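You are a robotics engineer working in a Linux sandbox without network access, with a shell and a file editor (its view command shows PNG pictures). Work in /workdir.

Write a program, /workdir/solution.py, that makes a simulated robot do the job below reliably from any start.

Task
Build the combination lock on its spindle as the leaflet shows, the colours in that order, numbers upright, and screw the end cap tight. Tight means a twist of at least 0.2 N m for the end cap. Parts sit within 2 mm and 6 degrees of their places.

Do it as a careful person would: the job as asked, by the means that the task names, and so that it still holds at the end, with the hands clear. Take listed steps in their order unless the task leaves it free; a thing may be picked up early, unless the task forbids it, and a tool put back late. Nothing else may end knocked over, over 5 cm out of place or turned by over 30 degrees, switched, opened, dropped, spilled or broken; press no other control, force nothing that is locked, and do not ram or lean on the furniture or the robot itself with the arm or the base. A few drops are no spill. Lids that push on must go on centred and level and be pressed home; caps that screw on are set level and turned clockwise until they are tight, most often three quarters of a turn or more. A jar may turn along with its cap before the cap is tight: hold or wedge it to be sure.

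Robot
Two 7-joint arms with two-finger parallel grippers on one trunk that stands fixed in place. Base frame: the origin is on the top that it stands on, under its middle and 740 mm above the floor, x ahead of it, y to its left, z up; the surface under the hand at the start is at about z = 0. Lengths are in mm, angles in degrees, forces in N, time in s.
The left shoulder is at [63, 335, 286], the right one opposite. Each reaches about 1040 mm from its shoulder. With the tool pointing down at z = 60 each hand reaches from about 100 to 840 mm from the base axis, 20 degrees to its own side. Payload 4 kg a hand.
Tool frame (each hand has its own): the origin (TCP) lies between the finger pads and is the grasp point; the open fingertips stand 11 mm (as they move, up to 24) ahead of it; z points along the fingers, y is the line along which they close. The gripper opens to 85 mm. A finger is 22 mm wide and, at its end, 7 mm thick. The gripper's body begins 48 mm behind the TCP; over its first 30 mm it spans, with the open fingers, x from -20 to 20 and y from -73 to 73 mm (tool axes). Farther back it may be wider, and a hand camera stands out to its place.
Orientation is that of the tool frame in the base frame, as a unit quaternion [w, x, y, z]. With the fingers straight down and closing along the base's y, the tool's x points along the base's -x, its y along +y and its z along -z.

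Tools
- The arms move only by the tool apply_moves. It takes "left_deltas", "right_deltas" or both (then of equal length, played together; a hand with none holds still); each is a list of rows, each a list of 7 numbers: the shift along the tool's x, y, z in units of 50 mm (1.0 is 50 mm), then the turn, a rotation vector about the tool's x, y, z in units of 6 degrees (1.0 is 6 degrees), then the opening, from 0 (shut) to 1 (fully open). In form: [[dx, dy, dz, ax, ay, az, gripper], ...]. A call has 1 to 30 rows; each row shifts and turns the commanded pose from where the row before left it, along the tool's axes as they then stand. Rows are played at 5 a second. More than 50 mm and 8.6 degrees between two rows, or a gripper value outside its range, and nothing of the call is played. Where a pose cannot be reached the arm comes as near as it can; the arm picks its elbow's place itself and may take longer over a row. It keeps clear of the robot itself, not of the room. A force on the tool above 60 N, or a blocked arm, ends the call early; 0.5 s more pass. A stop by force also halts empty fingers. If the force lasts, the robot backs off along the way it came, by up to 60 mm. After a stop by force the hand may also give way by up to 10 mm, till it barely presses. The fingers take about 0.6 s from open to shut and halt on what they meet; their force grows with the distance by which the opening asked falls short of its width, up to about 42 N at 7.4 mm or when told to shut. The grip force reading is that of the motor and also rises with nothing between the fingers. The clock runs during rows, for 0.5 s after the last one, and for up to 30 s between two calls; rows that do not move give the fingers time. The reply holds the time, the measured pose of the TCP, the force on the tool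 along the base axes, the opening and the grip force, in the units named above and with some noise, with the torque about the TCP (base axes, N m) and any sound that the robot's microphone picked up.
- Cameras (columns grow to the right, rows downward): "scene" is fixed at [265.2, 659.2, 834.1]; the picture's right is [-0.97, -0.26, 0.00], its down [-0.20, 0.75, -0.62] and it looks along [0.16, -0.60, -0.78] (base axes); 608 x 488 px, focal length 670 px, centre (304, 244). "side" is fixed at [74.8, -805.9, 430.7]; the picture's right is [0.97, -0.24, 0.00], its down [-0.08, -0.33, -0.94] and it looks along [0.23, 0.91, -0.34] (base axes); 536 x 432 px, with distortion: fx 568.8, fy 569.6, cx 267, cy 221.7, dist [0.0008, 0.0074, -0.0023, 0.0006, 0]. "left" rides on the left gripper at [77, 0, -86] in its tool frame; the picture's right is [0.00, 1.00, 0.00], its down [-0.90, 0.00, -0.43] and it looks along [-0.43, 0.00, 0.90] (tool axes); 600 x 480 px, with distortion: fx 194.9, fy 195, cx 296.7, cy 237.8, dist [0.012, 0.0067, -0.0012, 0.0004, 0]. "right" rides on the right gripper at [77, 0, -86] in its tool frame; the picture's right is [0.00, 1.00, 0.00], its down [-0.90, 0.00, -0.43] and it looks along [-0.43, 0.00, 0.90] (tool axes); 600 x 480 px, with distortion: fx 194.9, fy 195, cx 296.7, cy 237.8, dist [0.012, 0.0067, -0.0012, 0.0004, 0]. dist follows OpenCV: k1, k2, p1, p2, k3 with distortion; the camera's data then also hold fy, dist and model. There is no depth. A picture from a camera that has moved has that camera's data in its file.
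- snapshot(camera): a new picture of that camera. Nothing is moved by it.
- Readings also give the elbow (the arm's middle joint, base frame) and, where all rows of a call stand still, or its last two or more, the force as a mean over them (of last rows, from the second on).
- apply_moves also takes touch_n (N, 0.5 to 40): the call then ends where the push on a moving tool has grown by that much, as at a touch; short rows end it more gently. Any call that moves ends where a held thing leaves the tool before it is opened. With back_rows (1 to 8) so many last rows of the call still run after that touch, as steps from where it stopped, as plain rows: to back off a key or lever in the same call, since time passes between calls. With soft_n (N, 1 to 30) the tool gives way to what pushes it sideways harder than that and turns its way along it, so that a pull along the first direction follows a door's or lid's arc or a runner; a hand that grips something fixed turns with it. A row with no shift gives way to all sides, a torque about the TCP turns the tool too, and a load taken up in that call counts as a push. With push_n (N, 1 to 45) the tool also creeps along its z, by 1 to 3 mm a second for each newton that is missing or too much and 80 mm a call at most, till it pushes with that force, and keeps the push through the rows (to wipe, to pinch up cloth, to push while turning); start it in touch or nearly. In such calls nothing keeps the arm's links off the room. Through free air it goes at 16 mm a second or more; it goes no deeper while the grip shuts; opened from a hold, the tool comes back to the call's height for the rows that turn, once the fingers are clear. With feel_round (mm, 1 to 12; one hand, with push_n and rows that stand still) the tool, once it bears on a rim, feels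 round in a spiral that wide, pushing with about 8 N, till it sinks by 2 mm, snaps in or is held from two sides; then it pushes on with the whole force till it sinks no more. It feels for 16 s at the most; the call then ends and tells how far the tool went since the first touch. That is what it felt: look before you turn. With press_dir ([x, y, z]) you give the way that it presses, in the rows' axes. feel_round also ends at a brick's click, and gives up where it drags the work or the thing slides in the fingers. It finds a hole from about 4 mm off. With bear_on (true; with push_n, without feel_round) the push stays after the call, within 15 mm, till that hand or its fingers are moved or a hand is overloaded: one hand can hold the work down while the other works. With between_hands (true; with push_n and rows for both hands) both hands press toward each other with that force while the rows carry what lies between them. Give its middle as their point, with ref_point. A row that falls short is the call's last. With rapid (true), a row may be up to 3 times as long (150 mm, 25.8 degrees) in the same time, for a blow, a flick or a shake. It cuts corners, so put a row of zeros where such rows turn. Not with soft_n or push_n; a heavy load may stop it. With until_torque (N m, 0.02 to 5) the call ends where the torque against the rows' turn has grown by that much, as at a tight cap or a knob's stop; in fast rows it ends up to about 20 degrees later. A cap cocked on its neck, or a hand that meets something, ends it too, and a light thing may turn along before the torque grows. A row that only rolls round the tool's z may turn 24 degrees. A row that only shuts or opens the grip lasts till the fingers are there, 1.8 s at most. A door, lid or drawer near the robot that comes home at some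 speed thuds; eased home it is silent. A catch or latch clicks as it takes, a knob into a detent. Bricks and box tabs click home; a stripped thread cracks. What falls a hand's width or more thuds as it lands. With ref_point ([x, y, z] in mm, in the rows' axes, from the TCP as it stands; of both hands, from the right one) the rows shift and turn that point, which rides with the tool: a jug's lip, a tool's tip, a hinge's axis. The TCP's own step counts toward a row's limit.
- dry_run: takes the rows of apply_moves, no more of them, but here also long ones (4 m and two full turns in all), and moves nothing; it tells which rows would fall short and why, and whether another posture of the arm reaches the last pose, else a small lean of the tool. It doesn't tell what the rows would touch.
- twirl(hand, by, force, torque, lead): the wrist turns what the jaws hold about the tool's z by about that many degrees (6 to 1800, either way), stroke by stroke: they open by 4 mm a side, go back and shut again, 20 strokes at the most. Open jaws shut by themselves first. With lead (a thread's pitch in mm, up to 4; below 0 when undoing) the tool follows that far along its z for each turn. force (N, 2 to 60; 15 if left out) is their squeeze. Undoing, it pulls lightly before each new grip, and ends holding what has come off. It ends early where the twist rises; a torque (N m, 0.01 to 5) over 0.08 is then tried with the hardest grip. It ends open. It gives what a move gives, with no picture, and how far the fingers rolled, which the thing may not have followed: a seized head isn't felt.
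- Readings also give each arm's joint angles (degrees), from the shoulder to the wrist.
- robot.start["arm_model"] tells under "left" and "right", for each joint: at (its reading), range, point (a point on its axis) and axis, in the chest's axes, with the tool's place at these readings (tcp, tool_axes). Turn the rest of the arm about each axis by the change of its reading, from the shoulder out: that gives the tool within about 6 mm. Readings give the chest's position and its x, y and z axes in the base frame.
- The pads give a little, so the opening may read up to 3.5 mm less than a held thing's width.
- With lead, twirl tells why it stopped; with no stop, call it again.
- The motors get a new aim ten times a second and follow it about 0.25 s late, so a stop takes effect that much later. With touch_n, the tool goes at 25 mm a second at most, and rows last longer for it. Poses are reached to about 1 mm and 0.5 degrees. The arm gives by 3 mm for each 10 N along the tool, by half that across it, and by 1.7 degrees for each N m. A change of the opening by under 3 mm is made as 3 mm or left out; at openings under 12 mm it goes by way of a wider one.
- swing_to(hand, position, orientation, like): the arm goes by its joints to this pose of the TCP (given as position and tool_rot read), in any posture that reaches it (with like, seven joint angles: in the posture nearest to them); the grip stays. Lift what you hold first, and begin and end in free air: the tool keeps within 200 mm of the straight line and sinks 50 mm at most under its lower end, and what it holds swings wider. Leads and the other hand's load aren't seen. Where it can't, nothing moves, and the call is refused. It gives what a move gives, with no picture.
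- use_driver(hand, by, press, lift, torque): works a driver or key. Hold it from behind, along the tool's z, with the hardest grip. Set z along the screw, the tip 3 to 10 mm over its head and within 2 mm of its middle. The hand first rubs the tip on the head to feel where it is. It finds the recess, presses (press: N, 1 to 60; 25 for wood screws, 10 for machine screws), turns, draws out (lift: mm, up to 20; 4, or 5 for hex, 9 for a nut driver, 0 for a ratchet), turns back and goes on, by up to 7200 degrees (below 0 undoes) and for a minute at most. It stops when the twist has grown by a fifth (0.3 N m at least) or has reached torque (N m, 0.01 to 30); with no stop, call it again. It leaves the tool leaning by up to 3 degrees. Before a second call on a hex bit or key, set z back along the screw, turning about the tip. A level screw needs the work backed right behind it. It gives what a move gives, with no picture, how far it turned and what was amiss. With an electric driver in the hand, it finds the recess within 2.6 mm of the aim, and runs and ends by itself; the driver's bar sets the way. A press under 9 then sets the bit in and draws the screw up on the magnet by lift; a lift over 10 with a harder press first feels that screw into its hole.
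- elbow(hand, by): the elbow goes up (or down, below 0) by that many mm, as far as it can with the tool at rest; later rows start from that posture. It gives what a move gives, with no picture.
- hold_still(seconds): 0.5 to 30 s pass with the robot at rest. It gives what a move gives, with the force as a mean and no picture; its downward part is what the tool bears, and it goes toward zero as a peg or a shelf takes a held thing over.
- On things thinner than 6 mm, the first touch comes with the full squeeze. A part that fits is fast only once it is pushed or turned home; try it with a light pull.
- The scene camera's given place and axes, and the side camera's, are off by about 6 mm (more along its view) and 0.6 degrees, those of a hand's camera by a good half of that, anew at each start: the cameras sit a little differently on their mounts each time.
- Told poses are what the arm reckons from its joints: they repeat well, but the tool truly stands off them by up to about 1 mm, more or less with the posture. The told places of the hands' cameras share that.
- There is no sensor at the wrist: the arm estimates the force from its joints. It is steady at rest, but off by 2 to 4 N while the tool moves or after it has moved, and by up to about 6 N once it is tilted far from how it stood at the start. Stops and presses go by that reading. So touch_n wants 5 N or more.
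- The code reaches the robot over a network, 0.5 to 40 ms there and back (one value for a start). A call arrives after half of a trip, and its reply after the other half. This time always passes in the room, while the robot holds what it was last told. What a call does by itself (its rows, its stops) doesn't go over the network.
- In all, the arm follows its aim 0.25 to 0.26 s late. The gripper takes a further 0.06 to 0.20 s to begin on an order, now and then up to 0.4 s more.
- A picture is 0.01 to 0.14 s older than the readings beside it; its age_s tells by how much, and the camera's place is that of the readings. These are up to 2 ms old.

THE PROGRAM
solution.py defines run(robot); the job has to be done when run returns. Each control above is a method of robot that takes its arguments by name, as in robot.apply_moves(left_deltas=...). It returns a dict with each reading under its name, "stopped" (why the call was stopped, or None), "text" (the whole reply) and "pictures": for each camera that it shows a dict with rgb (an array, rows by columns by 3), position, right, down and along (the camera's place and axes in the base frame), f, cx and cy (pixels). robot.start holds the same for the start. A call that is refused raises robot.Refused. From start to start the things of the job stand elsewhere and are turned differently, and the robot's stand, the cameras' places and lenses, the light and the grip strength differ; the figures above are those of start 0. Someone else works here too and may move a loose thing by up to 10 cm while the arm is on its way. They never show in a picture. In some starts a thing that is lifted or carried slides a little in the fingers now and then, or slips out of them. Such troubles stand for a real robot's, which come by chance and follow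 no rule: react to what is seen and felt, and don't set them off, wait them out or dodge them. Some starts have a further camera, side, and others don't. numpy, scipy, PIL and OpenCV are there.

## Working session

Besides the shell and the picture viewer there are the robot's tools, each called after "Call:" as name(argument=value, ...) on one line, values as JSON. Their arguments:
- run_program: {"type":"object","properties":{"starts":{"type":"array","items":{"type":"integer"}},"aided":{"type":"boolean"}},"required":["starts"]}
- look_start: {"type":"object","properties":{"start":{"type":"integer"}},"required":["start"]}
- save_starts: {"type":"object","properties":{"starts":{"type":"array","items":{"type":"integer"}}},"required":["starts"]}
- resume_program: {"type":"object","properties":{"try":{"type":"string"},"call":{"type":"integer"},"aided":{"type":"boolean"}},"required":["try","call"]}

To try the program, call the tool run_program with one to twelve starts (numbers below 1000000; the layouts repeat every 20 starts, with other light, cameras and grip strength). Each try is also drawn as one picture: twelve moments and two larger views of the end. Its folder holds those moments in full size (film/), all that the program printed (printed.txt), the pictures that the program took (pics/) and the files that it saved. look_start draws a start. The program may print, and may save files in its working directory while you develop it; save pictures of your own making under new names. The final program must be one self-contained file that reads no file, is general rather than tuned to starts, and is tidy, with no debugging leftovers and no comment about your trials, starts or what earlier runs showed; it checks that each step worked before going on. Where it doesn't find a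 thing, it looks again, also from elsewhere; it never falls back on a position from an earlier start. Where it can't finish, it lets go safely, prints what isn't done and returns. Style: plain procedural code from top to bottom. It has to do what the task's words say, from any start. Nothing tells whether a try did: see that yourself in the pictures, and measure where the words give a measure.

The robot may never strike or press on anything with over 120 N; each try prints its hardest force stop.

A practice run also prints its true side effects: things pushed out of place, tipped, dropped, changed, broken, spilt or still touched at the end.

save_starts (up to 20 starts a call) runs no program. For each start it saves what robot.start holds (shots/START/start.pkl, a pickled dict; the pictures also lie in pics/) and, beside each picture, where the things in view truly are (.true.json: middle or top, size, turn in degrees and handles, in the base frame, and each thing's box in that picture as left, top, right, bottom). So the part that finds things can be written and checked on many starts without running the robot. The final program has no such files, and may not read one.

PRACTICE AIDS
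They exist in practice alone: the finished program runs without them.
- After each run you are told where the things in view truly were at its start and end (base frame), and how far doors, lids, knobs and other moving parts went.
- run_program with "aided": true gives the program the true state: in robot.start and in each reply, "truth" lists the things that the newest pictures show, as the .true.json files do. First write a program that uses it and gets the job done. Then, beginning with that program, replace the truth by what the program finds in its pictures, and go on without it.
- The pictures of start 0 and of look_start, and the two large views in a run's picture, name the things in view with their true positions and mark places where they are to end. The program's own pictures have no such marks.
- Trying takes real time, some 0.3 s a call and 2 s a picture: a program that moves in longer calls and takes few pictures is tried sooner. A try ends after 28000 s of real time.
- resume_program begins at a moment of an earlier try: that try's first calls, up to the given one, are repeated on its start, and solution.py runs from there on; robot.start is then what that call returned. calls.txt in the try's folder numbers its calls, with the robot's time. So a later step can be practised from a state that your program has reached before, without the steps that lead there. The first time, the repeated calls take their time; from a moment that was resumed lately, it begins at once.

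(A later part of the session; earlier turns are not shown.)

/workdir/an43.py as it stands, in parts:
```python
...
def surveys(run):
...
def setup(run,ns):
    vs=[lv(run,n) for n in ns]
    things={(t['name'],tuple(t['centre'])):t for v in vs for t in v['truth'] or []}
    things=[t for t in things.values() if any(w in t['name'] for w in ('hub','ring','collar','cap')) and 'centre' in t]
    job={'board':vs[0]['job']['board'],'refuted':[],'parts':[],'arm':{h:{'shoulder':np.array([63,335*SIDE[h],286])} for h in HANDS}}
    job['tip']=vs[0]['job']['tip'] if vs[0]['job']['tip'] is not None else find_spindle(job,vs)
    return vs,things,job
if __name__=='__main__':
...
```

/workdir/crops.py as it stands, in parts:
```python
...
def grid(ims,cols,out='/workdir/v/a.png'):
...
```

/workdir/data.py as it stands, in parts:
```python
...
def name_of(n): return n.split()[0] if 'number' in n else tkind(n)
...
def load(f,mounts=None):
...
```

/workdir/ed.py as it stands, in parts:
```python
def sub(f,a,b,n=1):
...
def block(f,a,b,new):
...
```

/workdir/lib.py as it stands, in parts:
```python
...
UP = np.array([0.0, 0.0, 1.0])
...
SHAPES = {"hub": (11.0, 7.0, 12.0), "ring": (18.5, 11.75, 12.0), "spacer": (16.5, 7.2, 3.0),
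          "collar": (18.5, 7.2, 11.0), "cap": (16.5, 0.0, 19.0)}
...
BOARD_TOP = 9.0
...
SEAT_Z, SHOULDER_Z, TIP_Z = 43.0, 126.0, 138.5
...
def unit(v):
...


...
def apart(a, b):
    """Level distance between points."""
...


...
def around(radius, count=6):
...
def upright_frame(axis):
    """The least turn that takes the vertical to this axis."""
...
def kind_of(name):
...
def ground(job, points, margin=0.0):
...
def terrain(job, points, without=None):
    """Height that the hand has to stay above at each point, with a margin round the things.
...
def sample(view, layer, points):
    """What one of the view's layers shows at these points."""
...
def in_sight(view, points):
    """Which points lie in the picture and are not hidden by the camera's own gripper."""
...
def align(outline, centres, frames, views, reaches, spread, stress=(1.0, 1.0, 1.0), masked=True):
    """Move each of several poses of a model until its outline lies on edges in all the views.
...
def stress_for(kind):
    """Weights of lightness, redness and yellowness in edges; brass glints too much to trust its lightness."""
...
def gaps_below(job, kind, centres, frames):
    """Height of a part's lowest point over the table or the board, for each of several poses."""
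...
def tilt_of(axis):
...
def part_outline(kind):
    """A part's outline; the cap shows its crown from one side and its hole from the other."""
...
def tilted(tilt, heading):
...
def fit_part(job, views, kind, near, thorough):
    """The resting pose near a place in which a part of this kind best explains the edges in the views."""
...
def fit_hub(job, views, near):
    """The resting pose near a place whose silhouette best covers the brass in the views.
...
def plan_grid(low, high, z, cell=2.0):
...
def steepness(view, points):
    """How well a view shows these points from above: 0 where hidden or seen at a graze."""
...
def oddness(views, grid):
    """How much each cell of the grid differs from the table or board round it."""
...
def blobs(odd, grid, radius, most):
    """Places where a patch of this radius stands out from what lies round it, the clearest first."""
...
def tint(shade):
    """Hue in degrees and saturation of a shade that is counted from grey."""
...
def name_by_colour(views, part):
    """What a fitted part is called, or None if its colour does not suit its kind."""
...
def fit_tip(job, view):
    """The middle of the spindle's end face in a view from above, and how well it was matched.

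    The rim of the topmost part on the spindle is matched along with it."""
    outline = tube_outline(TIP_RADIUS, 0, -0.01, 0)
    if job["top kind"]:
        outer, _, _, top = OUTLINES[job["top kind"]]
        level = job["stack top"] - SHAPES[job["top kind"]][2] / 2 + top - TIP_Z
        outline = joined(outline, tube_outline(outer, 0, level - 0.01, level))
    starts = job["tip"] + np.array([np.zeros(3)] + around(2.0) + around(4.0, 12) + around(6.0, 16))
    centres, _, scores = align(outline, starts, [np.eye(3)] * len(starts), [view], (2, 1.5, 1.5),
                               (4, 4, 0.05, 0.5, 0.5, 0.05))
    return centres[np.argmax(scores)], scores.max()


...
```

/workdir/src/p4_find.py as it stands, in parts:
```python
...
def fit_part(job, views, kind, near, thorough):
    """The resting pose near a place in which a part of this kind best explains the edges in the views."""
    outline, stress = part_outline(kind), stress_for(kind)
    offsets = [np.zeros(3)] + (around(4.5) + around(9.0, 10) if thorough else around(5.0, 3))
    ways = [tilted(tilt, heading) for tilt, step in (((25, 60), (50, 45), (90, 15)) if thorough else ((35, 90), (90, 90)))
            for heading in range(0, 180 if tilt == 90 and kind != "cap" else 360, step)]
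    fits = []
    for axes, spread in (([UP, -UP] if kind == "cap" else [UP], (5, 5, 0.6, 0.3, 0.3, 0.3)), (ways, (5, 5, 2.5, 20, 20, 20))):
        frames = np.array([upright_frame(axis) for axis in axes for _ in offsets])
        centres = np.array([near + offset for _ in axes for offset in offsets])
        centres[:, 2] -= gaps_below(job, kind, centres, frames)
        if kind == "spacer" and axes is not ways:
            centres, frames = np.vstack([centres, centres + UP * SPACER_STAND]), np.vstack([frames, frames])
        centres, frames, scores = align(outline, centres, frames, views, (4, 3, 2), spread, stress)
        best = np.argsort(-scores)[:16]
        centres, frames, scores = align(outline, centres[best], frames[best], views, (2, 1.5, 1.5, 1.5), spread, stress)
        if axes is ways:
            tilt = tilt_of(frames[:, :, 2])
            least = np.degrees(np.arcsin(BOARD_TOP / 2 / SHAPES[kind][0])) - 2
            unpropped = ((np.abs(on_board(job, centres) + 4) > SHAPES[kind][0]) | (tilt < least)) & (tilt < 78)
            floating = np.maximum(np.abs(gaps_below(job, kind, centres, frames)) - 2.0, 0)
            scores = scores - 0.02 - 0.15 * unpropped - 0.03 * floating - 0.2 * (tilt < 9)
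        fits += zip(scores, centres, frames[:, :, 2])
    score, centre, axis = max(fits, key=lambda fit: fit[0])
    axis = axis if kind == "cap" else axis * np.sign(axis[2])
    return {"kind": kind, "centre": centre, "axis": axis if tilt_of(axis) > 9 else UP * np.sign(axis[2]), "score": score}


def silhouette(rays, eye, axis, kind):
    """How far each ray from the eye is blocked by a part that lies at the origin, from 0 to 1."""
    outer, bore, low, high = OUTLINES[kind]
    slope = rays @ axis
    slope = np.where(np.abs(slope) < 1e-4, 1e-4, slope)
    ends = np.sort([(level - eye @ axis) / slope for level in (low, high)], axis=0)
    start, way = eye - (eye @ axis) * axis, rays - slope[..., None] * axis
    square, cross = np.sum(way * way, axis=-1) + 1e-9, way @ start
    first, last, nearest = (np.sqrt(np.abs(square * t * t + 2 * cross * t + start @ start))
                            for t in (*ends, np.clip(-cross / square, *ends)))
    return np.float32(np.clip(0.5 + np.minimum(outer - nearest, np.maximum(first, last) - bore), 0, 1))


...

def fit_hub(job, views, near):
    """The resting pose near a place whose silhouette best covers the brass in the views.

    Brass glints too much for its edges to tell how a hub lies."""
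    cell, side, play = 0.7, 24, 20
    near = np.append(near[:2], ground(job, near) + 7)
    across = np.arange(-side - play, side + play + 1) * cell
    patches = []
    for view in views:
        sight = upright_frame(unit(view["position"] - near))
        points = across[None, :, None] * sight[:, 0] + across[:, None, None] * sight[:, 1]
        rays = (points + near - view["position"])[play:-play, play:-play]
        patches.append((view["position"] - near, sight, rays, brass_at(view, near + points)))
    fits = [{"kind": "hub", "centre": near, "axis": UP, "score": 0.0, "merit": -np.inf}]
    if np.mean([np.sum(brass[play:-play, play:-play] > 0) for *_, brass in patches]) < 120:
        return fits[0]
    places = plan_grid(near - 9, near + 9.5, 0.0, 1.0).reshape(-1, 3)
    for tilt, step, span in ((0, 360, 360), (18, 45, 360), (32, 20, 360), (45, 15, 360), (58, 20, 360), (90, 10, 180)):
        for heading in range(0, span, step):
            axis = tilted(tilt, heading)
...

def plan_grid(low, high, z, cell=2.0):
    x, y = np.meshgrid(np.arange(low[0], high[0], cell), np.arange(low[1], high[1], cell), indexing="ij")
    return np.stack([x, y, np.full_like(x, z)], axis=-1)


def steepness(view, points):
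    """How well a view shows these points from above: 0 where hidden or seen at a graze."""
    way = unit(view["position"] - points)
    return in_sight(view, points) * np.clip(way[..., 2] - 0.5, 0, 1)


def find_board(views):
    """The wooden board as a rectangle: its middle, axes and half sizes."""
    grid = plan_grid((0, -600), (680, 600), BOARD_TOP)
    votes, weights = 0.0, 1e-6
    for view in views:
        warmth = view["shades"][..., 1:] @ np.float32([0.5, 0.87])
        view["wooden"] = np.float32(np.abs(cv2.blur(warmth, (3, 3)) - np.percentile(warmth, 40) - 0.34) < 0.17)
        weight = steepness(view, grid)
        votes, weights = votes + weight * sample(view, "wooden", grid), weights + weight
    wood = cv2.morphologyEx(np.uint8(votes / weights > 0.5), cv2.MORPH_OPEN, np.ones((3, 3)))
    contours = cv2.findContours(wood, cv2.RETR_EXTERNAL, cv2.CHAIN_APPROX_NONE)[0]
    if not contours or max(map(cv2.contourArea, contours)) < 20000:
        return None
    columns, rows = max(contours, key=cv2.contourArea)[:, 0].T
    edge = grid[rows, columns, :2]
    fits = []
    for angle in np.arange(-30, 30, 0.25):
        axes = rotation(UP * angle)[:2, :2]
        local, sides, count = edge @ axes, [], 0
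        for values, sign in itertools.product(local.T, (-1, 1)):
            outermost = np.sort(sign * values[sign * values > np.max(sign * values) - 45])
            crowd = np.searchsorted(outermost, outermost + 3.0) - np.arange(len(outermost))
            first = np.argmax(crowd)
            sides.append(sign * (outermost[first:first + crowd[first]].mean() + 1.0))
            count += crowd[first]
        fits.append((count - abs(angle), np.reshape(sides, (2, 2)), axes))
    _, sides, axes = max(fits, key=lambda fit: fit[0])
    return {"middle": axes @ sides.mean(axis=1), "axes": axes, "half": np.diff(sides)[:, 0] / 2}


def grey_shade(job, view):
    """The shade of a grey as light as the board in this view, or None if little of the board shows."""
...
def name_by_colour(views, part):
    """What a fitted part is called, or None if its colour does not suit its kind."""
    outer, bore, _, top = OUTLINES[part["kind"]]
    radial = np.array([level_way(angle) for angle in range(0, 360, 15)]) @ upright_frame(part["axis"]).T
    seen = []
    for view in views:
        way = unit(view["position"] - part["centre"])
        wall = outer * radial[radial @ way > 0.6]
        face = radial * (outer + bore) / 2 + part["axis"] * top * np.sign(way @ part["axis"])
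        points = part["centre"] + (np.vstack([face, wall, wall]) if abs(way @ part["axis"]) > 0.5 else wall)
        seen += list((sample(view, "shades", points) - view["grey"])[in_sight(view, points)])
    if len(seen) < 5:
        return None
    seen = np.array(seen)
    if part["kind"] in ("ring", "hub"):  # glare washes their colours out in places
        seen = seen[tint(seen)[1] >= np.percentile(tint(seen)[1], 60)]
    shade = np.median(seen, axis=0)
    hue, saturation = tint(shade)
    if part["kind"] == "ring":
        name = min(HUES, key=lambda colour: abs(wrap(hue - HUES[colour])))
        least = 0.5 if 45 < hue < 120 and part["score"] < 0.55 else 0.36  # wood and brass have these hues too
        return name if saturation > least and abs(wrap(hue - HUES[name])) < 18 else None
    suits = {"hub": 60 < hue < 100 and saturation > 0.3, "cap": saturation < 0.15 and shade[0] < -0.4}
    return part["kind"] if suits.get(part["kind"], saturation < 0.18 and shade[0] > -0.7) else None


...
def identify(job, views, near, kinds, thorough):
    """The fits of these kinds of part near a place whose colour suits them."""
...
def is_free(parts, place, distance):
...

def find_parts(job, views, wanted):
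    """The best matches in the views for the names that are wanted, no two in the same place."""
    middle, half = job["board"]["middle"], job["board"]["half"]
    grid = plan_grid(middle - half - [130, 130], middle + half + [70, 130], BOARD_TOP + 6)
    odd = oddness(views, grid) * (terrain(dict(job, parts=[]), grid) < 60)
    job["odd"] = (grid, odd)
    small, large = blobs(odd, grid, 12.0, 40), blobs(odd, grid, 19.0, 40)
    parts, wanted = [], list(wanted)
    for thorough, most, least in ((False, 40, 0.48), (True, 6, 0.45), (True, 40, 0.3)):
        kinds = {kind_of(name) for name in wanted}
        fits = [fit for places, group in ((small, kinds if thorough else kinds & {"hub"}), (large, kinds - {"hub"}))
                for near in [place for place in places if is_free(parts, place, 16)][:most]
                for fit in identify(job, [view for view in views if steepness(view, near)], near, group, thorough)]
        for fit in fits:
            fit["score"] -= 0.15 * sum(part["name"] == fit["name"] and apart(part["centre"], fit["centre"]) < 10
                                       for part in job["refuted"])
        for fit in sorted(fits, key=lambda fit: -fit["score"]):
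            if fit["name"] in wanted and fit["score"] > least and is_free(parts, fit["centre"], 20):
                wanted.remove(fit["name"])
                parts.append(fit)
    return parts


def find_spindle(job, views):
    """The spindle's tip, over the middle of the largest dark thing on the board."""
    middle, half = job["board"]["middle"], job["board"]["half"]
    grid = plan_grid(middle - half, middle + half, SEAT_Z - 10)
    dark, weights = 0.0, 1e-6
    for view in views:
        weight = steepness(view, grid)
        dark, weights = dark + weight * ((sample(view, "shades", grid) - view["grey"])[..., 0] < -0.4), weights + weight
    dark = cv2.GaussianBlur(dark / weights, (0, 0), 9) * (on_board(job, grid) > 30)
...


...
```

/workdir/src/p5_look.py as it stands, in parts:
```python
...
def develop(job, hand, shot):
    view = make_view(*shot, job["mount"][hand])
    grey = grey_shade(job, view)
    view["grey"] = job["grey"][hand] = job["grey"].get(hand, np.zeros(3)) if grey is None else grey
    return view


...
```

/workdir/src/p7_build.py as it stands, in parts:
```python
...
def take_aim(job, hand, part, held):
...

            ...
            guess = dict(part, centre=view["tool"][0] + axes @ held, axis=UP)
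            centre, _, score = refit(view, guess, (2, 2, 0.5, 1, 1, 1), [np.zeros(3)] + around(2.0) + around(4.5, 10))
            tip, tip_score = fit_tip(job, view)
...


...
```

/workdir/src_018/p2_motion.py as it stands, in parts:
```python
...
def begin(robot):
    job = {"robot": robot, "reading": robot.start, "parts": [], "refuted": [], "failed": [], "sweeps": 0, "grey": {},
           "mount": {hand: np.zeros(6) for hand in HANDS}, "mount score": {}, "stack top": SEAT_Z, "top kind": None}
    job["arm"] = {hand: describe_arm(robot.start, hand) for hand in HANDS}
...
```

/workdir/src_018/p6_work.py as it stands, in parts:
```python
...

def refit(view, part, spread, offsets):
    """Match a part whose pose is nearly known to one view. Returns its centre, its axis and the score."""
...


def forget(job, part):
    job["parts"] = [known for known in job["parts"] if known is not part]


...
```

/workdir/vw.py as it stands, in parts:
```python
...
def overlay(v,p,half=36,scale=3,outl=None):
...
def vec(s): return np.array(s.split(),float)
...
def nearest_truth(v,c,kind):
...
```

```bash
cd /workdir; nproc; cat > an52.py <<'E'
from an43 import *
import os
from multiprocessing import Pool
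def flat(job,V,near):
    c=np.array([near+o for o in [np.zeros(3)]+around(4.0)]); c[:,2]=ground(job,c)+6
    cs,fr,sc=align(part_outline('hub'),c,[np.eye(3)]*len(c),V,(4,3,2,1.5,1.5),(5,5,.6,.3,.3,.3),stress_for('hub'))
    b=np.argmax(sc); return cs[b],sc[b]
def one(a):
    run,ns=a
    vs,things,job=setup(run,ns)
    middle, half = job["board"]["middle"], job["board"]["half"]
    g = plan_grid(middle - half - [130, 130], middle + half + [70, 130], BOARD_TOP + 6)
    odd = oddness(vs, g) * (terrain(dict(job, parts=[]), g) < 60)
    out=[]
    for near in blobs(odd, g, 12.0, 40):
        V=[v for v in vs if steepness(v,near)]
        if not V: continue
        f=fit_hub(job,V,near); nm=name_by_colour(V,f)
        c,e=flat(job,V,near)
        sh=[];core=[]
        for v in V:
            p=c+np.array(around(9.0,16))+UP*6; sh+=list((sample(v,'shades',p)-v['grey'])[in_sight(v,p)])
            p=c+np.array(around(4.5,8))+UP*6; core+=list((sample(v,'shades',p)-v['grey'])[in_sight(v,p)])
        t=min(things,key=lambda t:apart(t['centre'],c)); d=apart(t['centre'],c)
        out.append(dict(run=run,n=ns[0],c=c,e=e,s=f['score'],T=tilt_of(f['axis']),nm=nm,sh=np.array(sh),core=np.array(core),t=t['name'] if d<20 else None,d=d,tt=t['tilt'],tz=t['centre'][2]))
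    return out
if __name__=='__main__':
    J=[(run,ns) for run in sorted(r for r in os.listdir('runs') if r>='014' and os.path.exists(f'runs/{r}/log.txt')) for ns in surveys(run)[:5]]
    with Pool(os.cpu_count()) as p: R=sum(p.map(one,J),[])
    pickle.dump(R,open('hubs.pkl','wb')); print(len(R))
E
time OMP_NUM_THREADS=1 OPENBLAS_NUM_THREADS=1 python3 an52.py; cat > an53.py <<'E'
from data import *
R=[r for r in pickle.load(open('hubs.pkl','rb')) if len(r['sh'])>5 and len(r['core'])>2]
for r in R:
    sh=r['sh']; gold=sh[:,2]-sh[:,1]; sat=tint(sh)[1]
    r['f']=np.mean((gold>0.3)|((sh[:,0]>0.08)&(sat<0.22))); r['k']=np.median(sh[:,0])-np.median(r['core'][:,0]); r['g']=np.mean(gold>0.3)
    r['cs']=np.median(tint(r['core'])[1])
T=[r for r in R if r['t'] and 'hub' in r['t'] and r['d']<4 and r['tt']%180<5 and r['tz']<30]; F=[r for r in R if not (r['t'] and 'hub' in r['t'])]
P=lambda r:print(r['run'],r['n'],r['c'].round(),r['t'],'e %.2f s %.2f f %.2f g %.2f k %.2f cs %.2f'%(r['e'],r['s'],r['f'],r['g'],r['k'],r['cs']),r['nm'])
print(len(T),len(F))
for k in 'e s f g k cs'.split(): print(k,np.percentile([r[k] for r in T],[0,2,10,50]),np.percentile([r[k] for r in F],[50,90,98,100]))
print('true'); [P(r) for r in sorted(T,key=lambda r:max(r['s'],r['e']*r['f']))[:8]]
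print('false e*f'); [P(r) for r in sorted(F,key=lambda r:-r['e']*r['f'])[:12]]
print('false s'); [P(r) for r in sorted([r for r in F if r['nm']],key=lambda r:-r['s'])[:8]]
E
python3 an53.py
```

```text
2
2280
212 2060
e [0.43 0.49 0.53 0.61] [0.28 0.37 0.41 0.5 ]
s [0.05 0.22 0.36 0.69] [0.   0.33 0.5  0.61]
f [0.49 0.65 0.77 0.91] [0.21 0.8  0.94 1.  ]
g [0.14 0.18 0.38 0.83] [0.   0.72 0.91 1.  ]
k [0.04 0.25 0.31 0.63] [0.05 0.59 0.82 1.2 ]
cs [0.26 0.32 0.41 0.63] [0.33 0.56 0.99 1.4 ]
true
018_start26 1 [299. -66.  15.] code hub e 0.55 s 0.35 f 0.68 g 0.18 k 0.74 cs 0.41 hub
018_start32 1 [232.  -9.  15.] code hub e 0.55 s 0.27 f 0.75 g 0.38 k 0.95 cs 0.48 hub
019_start36 1 [300. -36.  15.] code hub e 0.60 s 0.43 f 0.49 g 0.31 k 0.56 cs 0.40 hub
018_start32 75 [232. -10.  15.] code hub e 0.55 s 0.33 f 0.79 g 0.42 k 0.95 cs 0.46 hub
019_start33 1 [304. -21.  15.] code hub e 0.67 s 0.46 f 0.55 g 0.25 k 0.65 cs 0.42 hub
019_start36 45 [300. -36.  15.] code hub e 0.58 s 0.46 f 0.75 g 0.44 k 0.56 cs 0.47 hub
019_start37 101 [ 196. -183.    6.] code hub e 0.72 s 0.31 f 0.64 g 0.19 k 1.03 cs 0.45 hub
019_start34 1 [236.  25.  15.] code hub e 0.57 s 0.45 f 0.81 g 0.46 k 0.53 cs 0.53 hub
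false e*f
019_start37 1 [ 207. -388.    6.] yellow number ring e 0.40 s 0.12 f 1.00 g 1.00 k 1.20 cs 1.39 hub
014_start38 1 [ 151. -165.    6.] yellow number ring e 0.39 s 0.11 f 0.98 g 0.98 k 0.66 cs 1.40 hub
018_start27 44 [ 265. -498.    6.] None e 0.38 s 0.31 f 1.00 g 1.00 k 0.46 cs 0.51 None
018_start23 93 [ 147. -293.    6.] green number ring e 0.41 s 0.05 f 0.92 g 0.92 k 0.49 cs 0.61 None
018_start23 67 [ 147. -293.    6.] green number ring e 0.41 s 0.05 f 0.90 g 0.90 k 0.50 cs 0.66 None
016_start14 1 [ 196. -263.    6.] yellow number ring e 0.41 s -0.09 f 0.92 g 0.92 k 0.16 cs 0.70 hub
019_start37 101 [ 278. -501.    6.] None e 0.37 s 0.33 f 1.00 g 1.00 k 0.51 cs 0.52 None
019_start37 1 [ 275. -501.    6.] None e 0.37 s 0.32 f 1.00 g 1.00 k 0.34 cs 0.52 None
018_start27 44 [ 380. -410.   15.] green number ring e 0.43 s -0.01 f 0.84 g 0.84 k 0.53 cs 0.60 None
019_start34 1 [ 196. -266.    6.] yellow number ring e 0.41 s -0.06 f 0.90 g 0.90 k 0.00 cs 0.62 hub
014_start30 1 [ 357. -404.    6.] None e 0.43 s 0.33 f 0.84 g 0.84 k 0.24 cs 0.46 None
016_start3 1 [ 361. -404.    6.] None e 0.41 s 0.32 f 0.88 g 0.88 k 0.26 cs 0.52 None
false s
019_start36 62 [ 206. -367.    6.] orange number ring e 0.34 s 0.56 f 0.31 g 0.31 k -0.07 cs 0.83 hub
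019_start37 1 [ 208. -362.    6.] yellow number ring e 0.32 s 0.52 f 0.66 g 0.66 k 0.09 cs 0.93 hub
019_start36 35 [ 208. -367.    6.] orange number ring e 0.34 s 0.48 f 0.25 g 0.25 k -0.01 cs 0.83 hub
019_start36 123 [ 208. -368.    6.] orange number ring e 0.34 s 0.45 f 0.22 g 0.22 k 0.05 cs 0.82 hub
015_start7 1 [ 219. -423.   15.] orange number ring e 0.30 s 0.39 f 0.38 g 0.31 k 0.25 cs 0.98 hub
018_start27 1 [ 221. -417.   15.] orange number ring e 0.29 s 0.31 f 0.25 g 0.19 k 0.27 cs 0.96 hub
016_start14 1 [ 366. -417.   15.] orange number ring e 0.38 s 0.28 f 0.52 g 0.52 k -0.25 cs 0.73 hub
018_start27 44 [ 222. -415.   15.] orange number ring e 0.37 s 0.26 f 0.41 g 0.34 k 0.48 cs 0.93 hub
real	6m54.544s
user	12m12.375s
sys	0m2.989s
```

```bash
cd /workdir; cat > an54.py <<'E'
from vw import *
import os
E={};K={}
for run in sorted(r for r in os.listdir('runs') if r>='017' and os.path.exists(f'runs/{r}/log.txt')):
    L=open(f'runs/{run}/log.txt').read()
    for m in re.finditer(r'identify  \(view(\d+), view(\d+)\) \[(.*?)\] \((\w+)\) True = \(<(\w+) \[(.*?)\] tilt (\d+) s ([\d.]+)',L):
        d=pickle.load(open(f'runs/{run}/v{int(m[2]):03}.pkl','rb')); t=nearest_truth({'truth':d['shot'][0]['truth']},vec(m[6]),m[4])
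        E.setdefault((m[4],t is not None and apart(t['centre'],vec(m[6]))<5),[]).append((float(m[8]),int(m[7]),run[1:3]+run[9:]+':'+m[1]))
    for m in re.finditer(r'> take  <(\w+) \[(.*?)\] tilt (\d+).*\n(?:.*(?:TRUTH|dry|travel|!!).*\n)*.*(?:refit view(\d+).*, ([\d.]+)\)|fit_hub  \(view(\d+)\).* s ([-\d.]+)>)',L):
        n=m[4] or m[6]; d=pickle.load(open(f'runs/{run}/v{int(n):03}.pkl','rb')); t=nearest_truth({'truth':d['shot'][0]['truth']},vec(m[2]),kind_of(m[1]))
        K.setdefault((kind_of(m[1]),t is not None and apart(t['centre'],vec(m[2]))<5),[]).append((float(m[5] or m[7]),int(m[3]),run[1:3]+run[9:]+':'+n))
for nm,D in (('examine',E),('take',K)):
    for k,v in sorted(D.items()): print(nm,k[0],bool(k[1]),len(v),sorted(v,reverse=not k[1])[:5])
E
python3 an54.py; awk '$1>435 && $1<457' runs/019_start34/log.txt | cut -c1-200 | head; grep -c . runs/019_start34/log.txt
```

```text
examine cap False 5 [(0.34, 90, '1716:53'), (0.29, 90, '1712:74'), (0.29, 90, '1712:100'), (0.29, 87, '1716:47'), (0.28, 89, '1712:126')]
examine cap True 26 [(0.25, 0, '1712:48'), (0.29, 90, '1712:45'), (0.31, 90, '1716:50'), (0.32, 89, '1716:56'), (0.37, 88, '1716:32')]
examine collar False 1 [(0.12, 90, '1832:98')]
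examine collar True 21 [(0.29, 89, '1713:58'), (0.5, 89, '1712:163'), (0.6, 89, '1716:82'), (0.61, 0, '1716:79'), (0.64, 0, '1934:112')]
examine hub False 1 [(0.0, 0, '1934:50')]
examine hub True 65 [(0.53, 0, '1826:101'), (0.62, 0, '1832:83'), (0.66, 0, '1934:98'), (0.66, 0, '1937:109'), (0.67, 0, '1937:45')]
examine ring False 7 [(0.33, 87, '1823:109'), (0.31, 89, '1823:83'), (0.3, 89, '1823:151'), (0.29, 89, '1823:161'), (0.28, 89, '1713:35')]
examine ring True 96 [(0.27, 15, '1712:15'), (0.27, 89, '1713:12'), (0.33, 88, '1712:12'), (0.4, 22, '1937:31'), (0.42, 90, '1716:12')]
examine spacer False 10 [(0.5, 89, '1936:143'), (0.49, 88, '1936:134'), (0.37, 51, '1936:131'), (0.34, 89, '1936:137'), (0.33, 32, '1936:140')]
examine spacer True 57 [(0.53, 0, '1934:22'), (0.55, 0, '1824:56'), (0.62, 0, '1934:73'), (0.64, 0, '1826:96'), (0.66, 0, '1832:70')]
take cap False 2 [(0.27, 90, '1716:55'), (0.19, 87, '1716:49')]
take cap True 25 [(0.25, 180, '1713:44'), (0.26, 89, '1716:58'), (0.27, 180, '1712:44'), (0.32, 90, '1712:47'), (0.32, 90, '1716:37')]
take collar True 21 [(0.41, 91, '1713:60'), (0.51, 91, '1712:165'), (0.51, 180, '1716:81'), (0.52, 0, '1827:104'), (0.52, 180, '1712:162')]
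take hub True 65 [(0.42, 0, '1832:85'), (0.5, 0, '1937:114'), (0.51, 90, '1827:87'), (0.55, 0, '1934:80'), (0.56, 0, '1820:28')]
take ring False 2 [(0.35, 89, '1713:37'), (0.21, 20, '1923:65')]
take ring True 92 [(0.28, 91, '1713:14'), (0.32, 15, '1712:17'), (0.37, 22, '1937:33'), (0.42, 90, '1716:14'), (0.44, 19, '1934:37')]
take spacer False 6 [(0.34, 89, '1936:139'), (0.31, 51, '1936:133'), (0.24, 32, '1936:142'), (0.23, 89, '1936:145'), (0.23, 88, '1936:136')]
take spacer True 57 [(0.53, 0, '1826:98'), (0.56, 0, '1937:90'), (0.57, 0, '1826:92'), (0.58, 0, '1936:119'), (0.72, 0, '1826:95')]
 455.9 identify  (view50, view51) [216.3   85.5   17.84] (hub) True = (<hub [216.3  85.5  16. ] tilt 0 s 0.00>)
 455.9 examine  left <hub [216.3  85.5  17.8] tilt 18 s 0.62> ([219.05  82.75  37.92], h-45/l-24) = False
 455.9 survey (call 381)
371
```

```bash
cd /workdir; cat > an55.py <<'E'
from an43 import *
R=pickle.load(open('hubs.pkl','rb'))
for r in R:
    if r['t'] and 'hub' in r['t'] and r['tt']%180>5 and r['d']<9: print(r['run'],r['n'],r['tt'],'e %.2f s %.2f T %.0f'%(r['e'],r['s'],r['T']))
run='019_start36'; ims=[]
for ns in surveys(run)[4:7]:
    vs,things,job=setup(run,ns)
    middle, half = job["board"]["middle"], job["board"]["half"]
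    g = plan_grid(middle - half - [130, 130], middle + half + [70, 130], BOARD_TOP + 6)
    odd = oddness(vs, g) * (terrain(dict(job, parts=[]), g) < 60)
    ims.append(cv2.cvtColor(np.uint8(odd[60:200,:]*255),cv2.COLOR_GRAY2BGR))
    c=np.array([352,-137,23.]); 
    for nm,B in (('small',blobs(odd,g,12.,40)),('large',blobs(odd,g,19.,40))): print(nm,[(i,b[:2]) for i,b in enumerate(B) if apart(b,c)<30])
    V=[v for v in vs if steepness(v,c)]
    for near in (c,c+[5,-5,0],c+[-6,8,0]):
        f=fit_part(job,V,'spacer',near,True); print(f,tilt_of(f['axis']),name_by_colour(V,f))
    radial=np.array(around(12.,24))@upright_frame(f['axis']).T
    print([tuple(np.round(tint(np.median(sample(v,'shades',f['centre']+radial)-v['grey'],axis=0)),2).tolist()) for v in V])
cv2.imwrite('v/a.png',cv2.resize(np.vstack(ims),None,fx=2,fy=2))
E
python3 an55.py
```

```text
014_start25 1 48 e 0.37 s 0.31 T 58
014_start25 53 44 e 0.43 s 0.44 T 45
014_start28 1 40 e 0.35 s 0.78 T 45
014_start28 1 41 e 0.36 s 0.81 T 45
015_start7 1 90 e 0.35 s 0.78 T 90
018_start27 1 90 e 0.40 s 0.78 T 90
018_start27 44 90 e 0.38 s 0.79 T 90
019_start37 1 47 e 0.37 s 0.76 T 45
small [(1, array([ 341.71, -116.28]))]
large [(1, array([ 343.71, -122.28]))]
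{'kind': 'spacer', 'centre': array([ 351.73, -137.95,   23.71]), 'axis': array([ 0.47, -0.88,  0.06]), 'score': np.float64(0.34818646300665956)} 86.79573398901312 None
{'kind': 'spacer', 'centre': array([ 349.8 , -135.91,   18.42]), 'axis': array([0., 0., 1.]), 'score': np.float64(0.3256370343922448)} 0.0 None
{'kind': 'spacer', 'centre': array([ 342.83, -120.79,   10.24]), 'axis': array([0., 0., 1.]), 'score': np.float64(0.38166161351985256)} 0.0 None
[(-0.57, 0.02), (-34.03, 0.02), (61.0, 0.15), (37.09, 0.03), (32.91, 0.03), (61.08, 0.09)]
small [(1, array([ 341.71, -114.28]))]
large [(1, array([ 343.71, -122.28]))]
{'kind': 'spacer', 'centre': array([ 351.44, -137.27,   25.76]), 'axis': array([ 0.51, -0.86,  0.05]), 'score': np.float64(0.34291731998739877)} 87.33193868796073 None
{'kind': 'spacer', 'centre': array([ 350.78, -136.75,   26.61]), 'axis': array([ 0.48, -0.88,  0.07]), 'score': np.float64(0.3511005341284565)} 86.16054548780713 None
{'kind': 'spacer', 'centre': array([ 352.86, -134.25,    9.89]), 'axis': array([0., 0., 1.]), 'score': np.float64(0.3531084166476906)} 0.0 spacer
[(64.78, 0.19), (63.11, 0.26), (60.72, 0.11), (61.42, 0.12), (67.56, 0.17)]
small [(2, array([ 341.71, -114.28]))]
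large [(1, array([ 343.71, -122.28]))]
{'kind': 'spacer', 'centre': array([ 351.06, -136.75,   24.4 ]), 'axis': array([ 0.32, -0.95,  0.06]), 'score': np.float64(0.38647238803820044)} 86.52313565939104 None
{'kind': 'spacer', 'centre': array([ 350.32, -136.26,   25.77]), 'axis': array([ 0.34, -0.94,  0.04]), 'score': np.float64(0.3949235594808461)} 87.5294862106632 None
{'kind': 'spacer', 'centre': array([ 342.64, -120.24,   10.49]), 'axis': array([0., 0., 1.]), 'score': np.float64(0.39429411257720376)} 0.0 None
[(61.33, 0.17), (51.22, 0.05), (33.75, 0.04), (47.21, 0.05), (-9.05, 0.02), (34.32, 0.02)]
```

View /workdir/v/a.png

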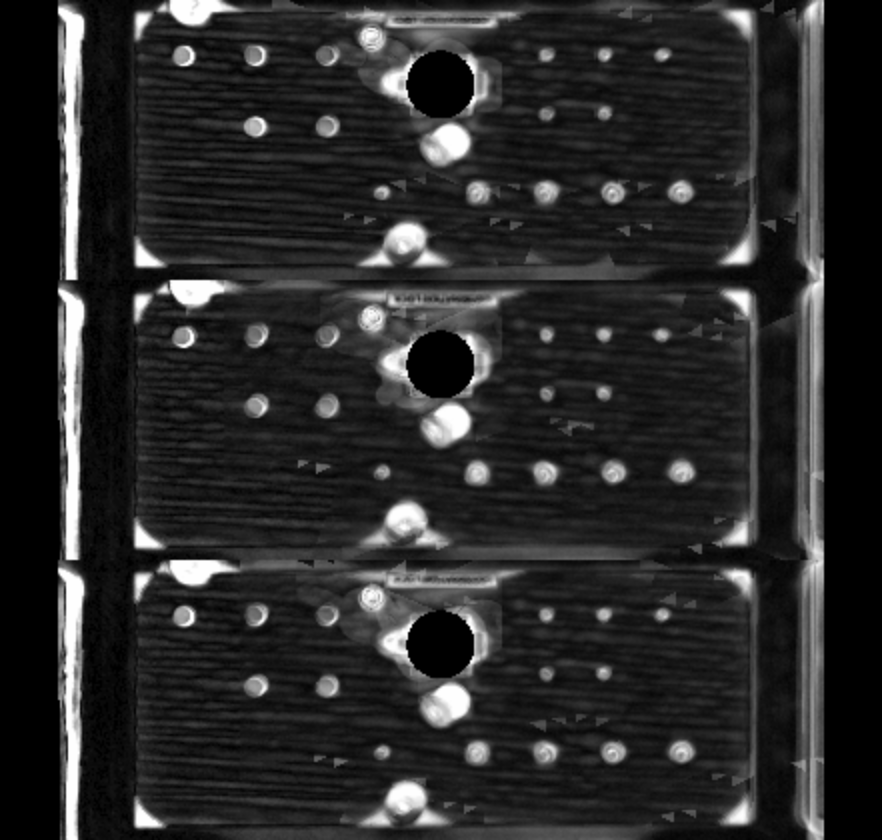

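```bash
cd /workdir; cat > an56.py <<'E'
from an43 import *
run='019_start36'; ims=[]
for ns in surveys(run)[4:7]:
    vs,things,job=setup(run,ns); c=np.array([352,-137,23.])
    V=[v for v in vs if steepness(v,c)]
    ax=[tilted(48,h) for h in range(-90,-29,10)]
    cs,fr,sc=align(part_outline('spacer'),[c]*len(ax),[upright_frame(a) for a in ax],V,(3,2,1.5,1.5),(2,2,2,10,10,10))
    b=np.argmax(sc); p={'kind':'spacer','centre':cs[b],'axis':fr[b][:,2],'score':sc[b]}; print(p,tilt_of(p['axis']),gaps_below(job,'spacer',cs[b:b+1],fr[b:b+1]),name_by_colour(V,p))
    radial=np.array(around(12.,24))@upright_frame(p['axis']).T
    print([np.round([*tint(s),s[0]],2).tolist() for s in [np.median(sample(v,'shades',p['centre']+radial)-v['grey'],axis=0) for v in V]])
    ims+=[overlay(v,p,30,3) for v in V[:5]]
grid(ims,5)
E
python3 an56.py
```

```text
{'kind': 'spacer', 'centre': array([ 351.94, -137.49,   23.32]), 'axis': array([ 0.36, -0.63,  0.69]), 'score': np.float64(0.5253936210509271)} 46.68631895445831 [1.65] None
[[64.32, 0.25, -0.33], [63.78, 0.28, -0.13], [65.69, 0.16, -0.32], [65.07, 0.27, -0.28], [65.61, 0.27, -0.34], [66.43, 0.18, -0.37]]
{'kind': 'spacer', 'centre': array([ 351.55, -137.04,   22.43]), 'axis': array([ 0.27, -0.68,  0.68]), 'score': np.float64(0.44587306373990465)} 46.919529195321736 [0.73] None
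[[64.35, 0.2, -0.26], [65.1, 0.28, -0.26], [63.99, 0.2, -0.44], [65.29, 0.27, -0.34], [67.01, 0.16, -0.41]]
{'kind': 'spacer', 'centre': array([ 351.71, -137.05,   22.22]), 'axis': array([ 0.28, -0.68,  0.67]), 'score': np.float64(0.4472103321843283)} 47.71574810605186 [0.38] None
[[65.47, 0.19, -0.77], [64.06, 0.24, -0.44], [65.29, 0.26, -0.34], [66.87, 0.18, -0.37], [65.96, 0.22, -0.29], [64.07, 0.28, -0.22]]
```

View /workdir/v/a.png

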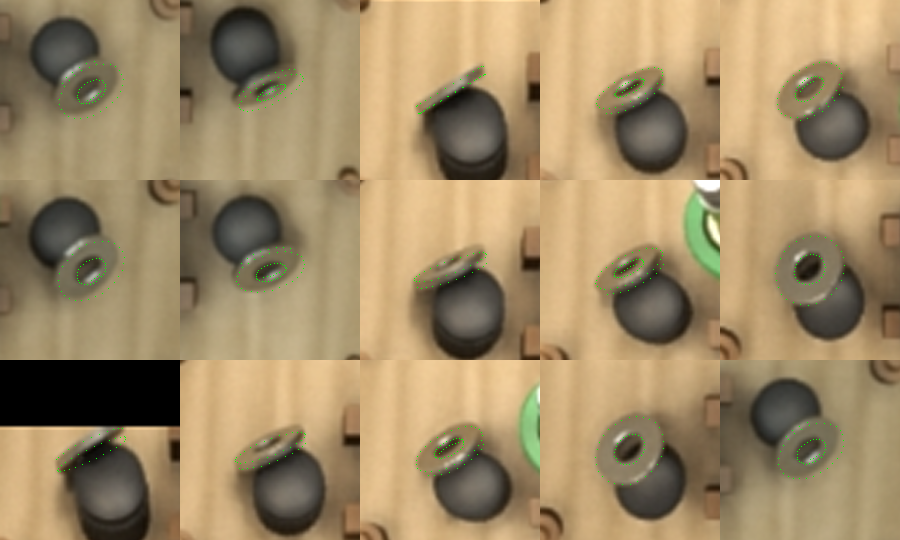

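```bash
cd /workdir; cp -r src src_019; cat > e1.py <<'E'
from ed import *
F='src/p4_find.py'
sub(F,'''    ways = [tilted(tilt, heading) for tilt, step in (((25, 60), (50, 45), (90, 15)) if thorough else ((35, 90), (90, 90)))
            for heading in range(0, 180 if tilt == 90 and kind != "cap" else 360, step)]
''','''    steepest = 65 if kind == "spacer" else 90
    tilts = ((25, 60), (48, 45), (steepest, 15)) if thorough else ((35, 90), (steepest, 90))
    ways = [tilted(tilt, heading) for tilt, step in tilts
            for heading in range(0, 180 if tilt == 90 and kind != "cap" else 360, step)]
''')
sub(F,'''            scores = scores - 0.02 - 0.15 * unpropped - 0.03 * floating - 0.2 * (tilt < 9)
''','''            scores = (scores - 0.02 - np.interp(tilt, [15, 35], [0.15, 0.06]) * unpropped - 0.03 * floating
                      - 0.2 * ((tilt < 9) | (tilt > steepest + 10)))
''')
sub(F,'''def fit_hub(job, views, near):
    """The resting pose near a place whose silhouette best covers the brass in the views.

    Brass glints too much for its edges to tell how a hub lies."""''','''def cover_brass(job, views, near):
    """The resting pose of a hub near a place whose silhouette best covers the brass in the views."""''')
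sub(F,'''def plan_grid(''','''def fit_hub(job, views, near):
    """Brass glints too much for its edges to tell how a hub lies, but they do show an upright one in full glare."""
    hub = cover_brass(job, views, near)
    if 0 < abs(hub["score"]) < 0.6:
        offsets = [offset + UP * (ground(job, near + offset) + 6 - near[2]) for offset in [np.zeros(3)] + around(4.0)]
        centre, _, score = refit(views, dict(hub, centre=near, axis=UP), (5, 5, 0.6, 0.3, 0.3, 0.3), offsets)
        if score > max(0.5, hub["score"] + 0.05):
            return dict(hub, centre=centre, axis=UP, score=score - 0.03)
    return hub


def plan_grid(''')
block('src/p6_work.py','def refit(','def forget','')
sub(F,'''def silhouette(''','''def refit(views, part, spread, offsets):
    """Match a part whose pose is nearly known to the views. Returns its centre, its axis and the score."""
    centres = part["centre"] + np.array(offsets)
    centres, frames, scores = align(part_outline(part["kind"]), centres, [upright_frame(part["axis"])] * len(centres),
                                    views, (3, 2, 1.5, 1.5), spread, stress_for(part["kind"]))
    best = np.argmax(scores)
    return centres[best], frames[best][:, 2], scores[best]


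def silhouette(''')
sub('src/p6_work.py','refit(view,','refit([view],',0)
sub('src/p7_build.py','refit(view,','refit([view],',0)
sub(F,'''    return part["kind"] if suits.get(part["kind"], saturation < 0.18 and shade[0] > -0.7) else None
''','''    steel = saturation < (0.32 if 25 < tilt_of(part["axis"]) < 75 else 0.18) and shade[0] > -0.7  # aslant it mirrors wood
    return part["kind"] if suits.get(part["kind"], steel) else None
''')
block(F,'def find_parts','def find_spindle','''def footprint(grid, part, margin):
    return apart(grid, part["centre"]) < SHAPES[part["kind"]][0] + margin


def without_parts(odd, grid, parts):
    return odd * ~np.any([np.zeros(odd.shape, bool)] + [footprint(grid, part, 4) for part in parts], axis=0)


def find_parts(job, views, wanted):
    """The best matches in the views for the names that are wanted, no two in the same place.

    A match counts for less where a near look has refuted it, or where only fixed things stood out before."""
    middle, half = job["board"]["middle"], job["board"]["half"]
    grid = plan_grid(middle - half - [150, 130], middle + half + [70, 130], BOARD_TOP + 6)
    odd = oddness(views, grid) * (terrain(dict(job, parts=[]), grid) < 60)
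    parts, wanted = [], list(wanted)
    for thorough, most, least, gap in ((False, 40, 0.48, 20), (True, 6, 0.42, 14), (True, 40, 0.2, 14)):
        kinds = {kind_of(name) for name in wanted}
        rest = without_parts(odd, grid, parts)
        new = np.maximum(rest - job["fixed"], 0)
        fits = [fit for radius, group in ((12.0, kinds if thorough else kinds & {"hub"}), (19.0, kinds - {"hub"}))
                for near in blobs(new + rest / 3, grid, radius, most)
                for fit in identify(job, [view for view in views if steepness(view, near)], near, group, thorough)]
        for fit in fits:
            fit["score"] -= max(0.0, 0.2 - np.sum(new * footprint(grid, fit, 0)) / np.sum(footprint(grid, fit, 0)))
            fit["score"] -= 0.15 * sum(part["name"] == fit["name"] and apart(part["centre"], fit["centre"]) < 10
                                       for part in job["refuted"])
        for fit in sorted(fits, key=lambda fit: -fit["score"]):
            if fit["name"] in wanted and fit["score"] > least and is_free(parts, fit["centre"], gap):
                wanted.remove(fit["name"])
                parts.append(fit)
    if "odd" not in job:
        job["fixed"] = without_parts(cv2.dilate(odd, np.ones((3, 3))), grid, parts)
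    job["odd"] = (grid, odd)
    return parts


''')
sub('src/p2_motion.py','''"stack top": SEAT_Z, "top kind": None}''','''"stack top": SEAT_Z, "top kind": None,
           "fixed": 0.0}''')
E
python3 e1.py; python3 build.py; cat > an57.py <<'E'
# whole find_parts on logged surveys, in order, with the first survey as background
from an43 import *
import os
from multiprocessing import Pool
def one(a):
    run,most=a; out=[]; J=None
    for ns in surveys(run)[:most]:
        vs,things,job=setup(run,ns)
        if J is None: J=dict(job,fixed=0.0)
        J['tip']=job['tip']
        things=[t for t in things if t['centre'][2]<35]; seen=[]
        for t in things[::-1]:
            if not any(s['name']==t['name'] and apart(s['centre'],t['centre'])<8 for s in seen): seen.append(t)
        t0=time.process_time(); P=find_parts(J,vs,[name_of(t['name']) for t in seen]); s=f'{run} {ns[0]} n={len(seen)} {time.process_time()-t0:.0f}s'
        for t in seen:
            m=[p for p in P if p['name']==name_of(t['name']) and apart(p['centre'],t['centre'])<7]
            T=min(t['tilt'],180-t['tilt'])
            if not m: s+=f"\n   MISS {t['name']} {t['centre']} T{t['tilt']}"
            elif m[0]['score']<0.48 or abs(tilt_of(m[0]['axis'])-T)>15: s+=f"\n   weak {t['name']} {t['centre']} T{t['tilt']}: T{tilt_of(m[0]['axis']):.0f} s {m[0]['score']:.2f}"
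        for p in P:
            if not any(p['name']==name_of(t['name']) and apart(p['centre'],t['centre'])<7 for t in seen): s+=f"\n   FALSE {p['name']} {p['centre'].round()} T{tilt_of(p['axis']):.0f} s {p['score']:.2f}"
        out.append(s)
    return '\n'.join(out)
if __name__=='__main__':
    most=int(sys.argv[1])
    with Pool(2) as p:
        for s in p.imap(one,[(r,most) for r in sorted(os.listdir('runs')) if os.path.exists(f'runs/{r}/log.txt') and any(r.startswith(a) for a in sys.argv[2:])]): print(s,flush=True)
E
time OMP_NUM_THREADS=1 OPENBLAS_NUM_THREADS=1 python3 an57.py 7 019_start36 019_start37 019_start34 018_start32
```

```text
018_start32 1 n=16 54s
018_start32 75 n=4 23s
018_start32 100 n=2 12s
019_start34 1 n=16 36s
   weak code hub [320.0, 197.0, 6.0] T0: T32 s 0.58
   weak code hub [195.0, 159.0, 6.0] T0: T58 s 0.68
   weak code hub [217.0, 83.0, 15.0] T0: T18 s 0.62
019_start34 52 n=10 29s
019_start36 1 n=16 49s
019_start36 35 n=12 31s
019_start36 45 n=12 53s
   weak code hub [302.0, -37.0, 15.0] T0: T0 s 0.47
019_start36 62 n=11 30s
019_start36 123 n=5 178s
   MISS spacer ring [352.0, -137.0, 23.0] T132
   FALSE spacer [ 220. -123.   24.] T67 s 0.54
019_start36 151 n=5 37s
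   MISS spacer ring [352.0, -137.0, 23.0] T132
   MISS code hub [239.0, -199.0, 15.0] T0
   FALSE spacer [ 221. -120.   22.] T64 s 0.51
019_start36 161 n=5 36s
   MISS spacer ring [352.0, -137.0, 23.0] T132
   MISS code hub [239.0, -199.0, 15.0] T0
   FALSE spacer [ 222. -121.   25.] T63 s 0.51
019_start37 1 n=16 36s
019_start37 93 n=4 23s
019_start37 101 n=4 20s
real	8m0.961s
user	10m31.150s
sys	0m18.768s
```

```bash
cd /workdir; cat > e1.py <<'E'
from ed import *
F='src/p4_find.py'
block(F,'def steepness','def find_board','''def steepness(view, points):
    """How well a view shows these points from above: 0 where seen at a graze or hidden, also by the stacked parts."""
    way = unit(view["position"] - points)
    shown = in_sight(view, points)
    if "stack" in view:
        gap = view["stack"] - points
        along = np.sum(gap[..., :2] * way[..., :2], axis=-1) / (1.001 - way[..., 2] ** 2)
        shown &= apart(way * np.clip(along, 0, gap[..., 2] / way[..., 2])[..., None], gap) > 24
    return shown * np.clip(way[..., 2] - 0.5, 0, 1)


''')
sub('src/p5_look.py','''    grey = grey_shade(job, view)
''','''    if job["top kind"]:
        view["stack"] = np.append(job["tip"][:2], job["stack top"])
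    grey = grey_shade(job, view)
''')
block(F,'def footprint','def find_spindle','''def doubt(job, fit):
    """What speaks against a match: a near look refuted it, or the first pictures showed it where no part was."""
    refuted = sum(part["name"] == fit["name"] and apart(part["centre"], fit["centre"]) < 12 for part in job["refuted"])
    views = [view for view in job["first views"] if steepness(view, fit["centre"])]
    known = any(part["name"] == fit["name"] and apart(part["centre"], fit["centre"]) < 8 for part in job["first parts"])
    before = refit(views, fit, (1, 1, 1, 3, 3, 3), [np.zeros(3)])[2] if views and not known else 0.0
    return 0.15 * refuted + np.clip(2 * before - fit["score"], 0, 0.25) * (fit["score"] < 0.62)


def find_parts(job, views, wanted):
    """The best matches in the views for the names that are wanted, no two in the same place."""
    middle, half = job["board"]["middle"], job["board"]["half"]
    grid = plan_grid(middle - half - [150, 130], middle + half + [70, 130], BOARD_TOP + 6)
    odd = oddness(views, grid) * (terrain(dict(job, parts=[]), grid) < 60)
    job["odd"] = (grid, odd)
    parts, wanted = [], list(wanted)
    for thorough, most, least, gap in ((False, 40, 0.48, 20), (True, 6, 0.45, 20), (True, 40, 0.25, 14)):
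        kinds = {kind_of(name) for name in wanted}
        for part in parts:
            odd = odd * (apart(grid, part["centre"]) > SHAPES[part["kind"]][0] + 3)
        fits = [fit for radius, group in ((12.0, kinds if thorough else kinds & {"hub"}), (19.0, kinds - {"hub"}))
                for near in blobs(odd, grid, radius, most)
                for fit in identify(job, [view for view in views if steepness(view, near)], near, group, thorough)]
        for fit in sorted((dict(fit, score=fit["score"] - doubt(job, fit)) for fit in fits), key=lambda f: -f["score"]):
            if fit["name"] in wanted and fit["score"] > least and is_free(parts, fit["centre"], gap):
                wanted.remove(fit["name"])
                parts.append(fit)
    if not job["first views"]:
        job["first views"], job["first parts"] = views, [dict(part) for part in parts]
    return parts


''')
sub('src/p2_motion.py','''"fixed": 0.0}''','''"first views": [], "first parts": []}''')
sub('an57.py',"J=dict(job,fixed=0.0)","J=dict(job,**{'first views':[],'first parts':[]})")
sub('an43.py',"    return vs,things,job","""    top=max([t['centre'][2]+6 for t in things if apart(t['centre'],job['tip'])<6],default=0)
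    if top:
        for v in vs: v['stack']=np.append(job['tip'][:2],top)
    return vs,things,job""")
E
python3 e1.py; python3 build.py; cat > an58.py <<'E'
from an43 import *
run='019_start36'; S=surveys(run); first=setup(run,S[0])[0]
for ns in S[4:7]:
    vs,things,job=setup(run,ns); job.update({'first views':first,'first parts':[]})
    middle, half = job["board"]["middle"], job["board"]["half"]
    g = plan_grid(middle - half - [150, 130], middle + half + [70, 130], BOARD_TOP + 6)
    odd = oddness(vs, g) * (terrain(dict(job, parts=[]), g) < 60)*(apart(g,[342,-120])>19.5)
    for c,kind in (([239,-199],'hub'),([352,-137],'spacer'),([220,-125],'spacer')):
        for r in (12.,19.):
            for near in [b for b in blobs(odd,g,r,40) if apart(b,c)<16]:
                V=[v for v in vs if steepness(v,near)]
                f=fit_hub(job,V,near) if kind=='hub' else fit_part(job,V,kind,near,True); f['name']=name_by_colour(V,f)
                print(ns[0],kind,r,near[:2],len(V),f['centre'],'T%.0f s %.2f'%(tilt_of(f['axis']),f['score']),f['name'],'doubt %.2f'%doubt(job,f), 'sil %.2f'%cover_brass(job,V,near)['score'] if kind=='hub' else '')
E
python3 an58.py
```

```text
123 hub 12.0 [ 239.71 -198.28] 3 [ 239.93 -199.94   15.01] T0 s 0.64 None doubt 0.00 sil 0.02
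123 hub 19.0 [ 229.71 -196.28] 4 [ 238.71 -200.28   15.  ] T0 s 0.04 hub doubt 0.25 sil 0.04
123 spacer 12.0 [ 355.71 -140.28] 6 [ 352.51 -138.15   21.83] T48 s 0.44 spacer doubt 0.00 
123 spacer 19.0 [ 357.71 -142.28] 6 [ 351.61 -137.46   22.59] T59 s 0.38 spacer doubt 0.00 
151 hub 12.0 [ 241.71 -198.28] 3 [ 240.27 -200.12   14.91] T0 s 0.68 None doubt 0.00 sil 0.20
151 hub 19.0 [ 229.71 -196.28] 3 [ 238.71 -199.28   15.  ] T0 s 0.07 None doubt 0.25 sil 0.07
151 spacer 12.0 [ 355.71 -140.28] 5 [ 349.95 -135.71   20.35] T48 s 0.37 spacer doubt 0.00 
151 spacer 19.0 [ 357.71 -138.28] 5 [ 350.44 -136.79   20.26] T36 s 0.38 spacer doubt 0.00 
151 spacer 19.0 [ 227.71 -136.28] 3 [ 222.46 -136.95   22.93] T63 s 0.51 spacer doubt 0.25 
161 hub 12.0 [ 239.71 -198.28] 3 [ 239.98 -200.05   14.94] T0 s 0.66 None doubt 0.00 sil 0.13
161 hub 19.0 [ 229.71 -196.28] 4 [ 238.71 -199.28   15.  ] T0 s 0.08 None doubt 0.25 sil 0.08
161 spacer 12.0 [ 355.71 -140.28] 6 [ 352.12 -138.47   23.19] T47 s 0.39 spacer doubt 0.00 
161 spacer 19.0 [ 355.71 -138.28] 6 [ 351.48 -136.48   20.36] T36 s 0.42 spacer doubt 0.00 
```

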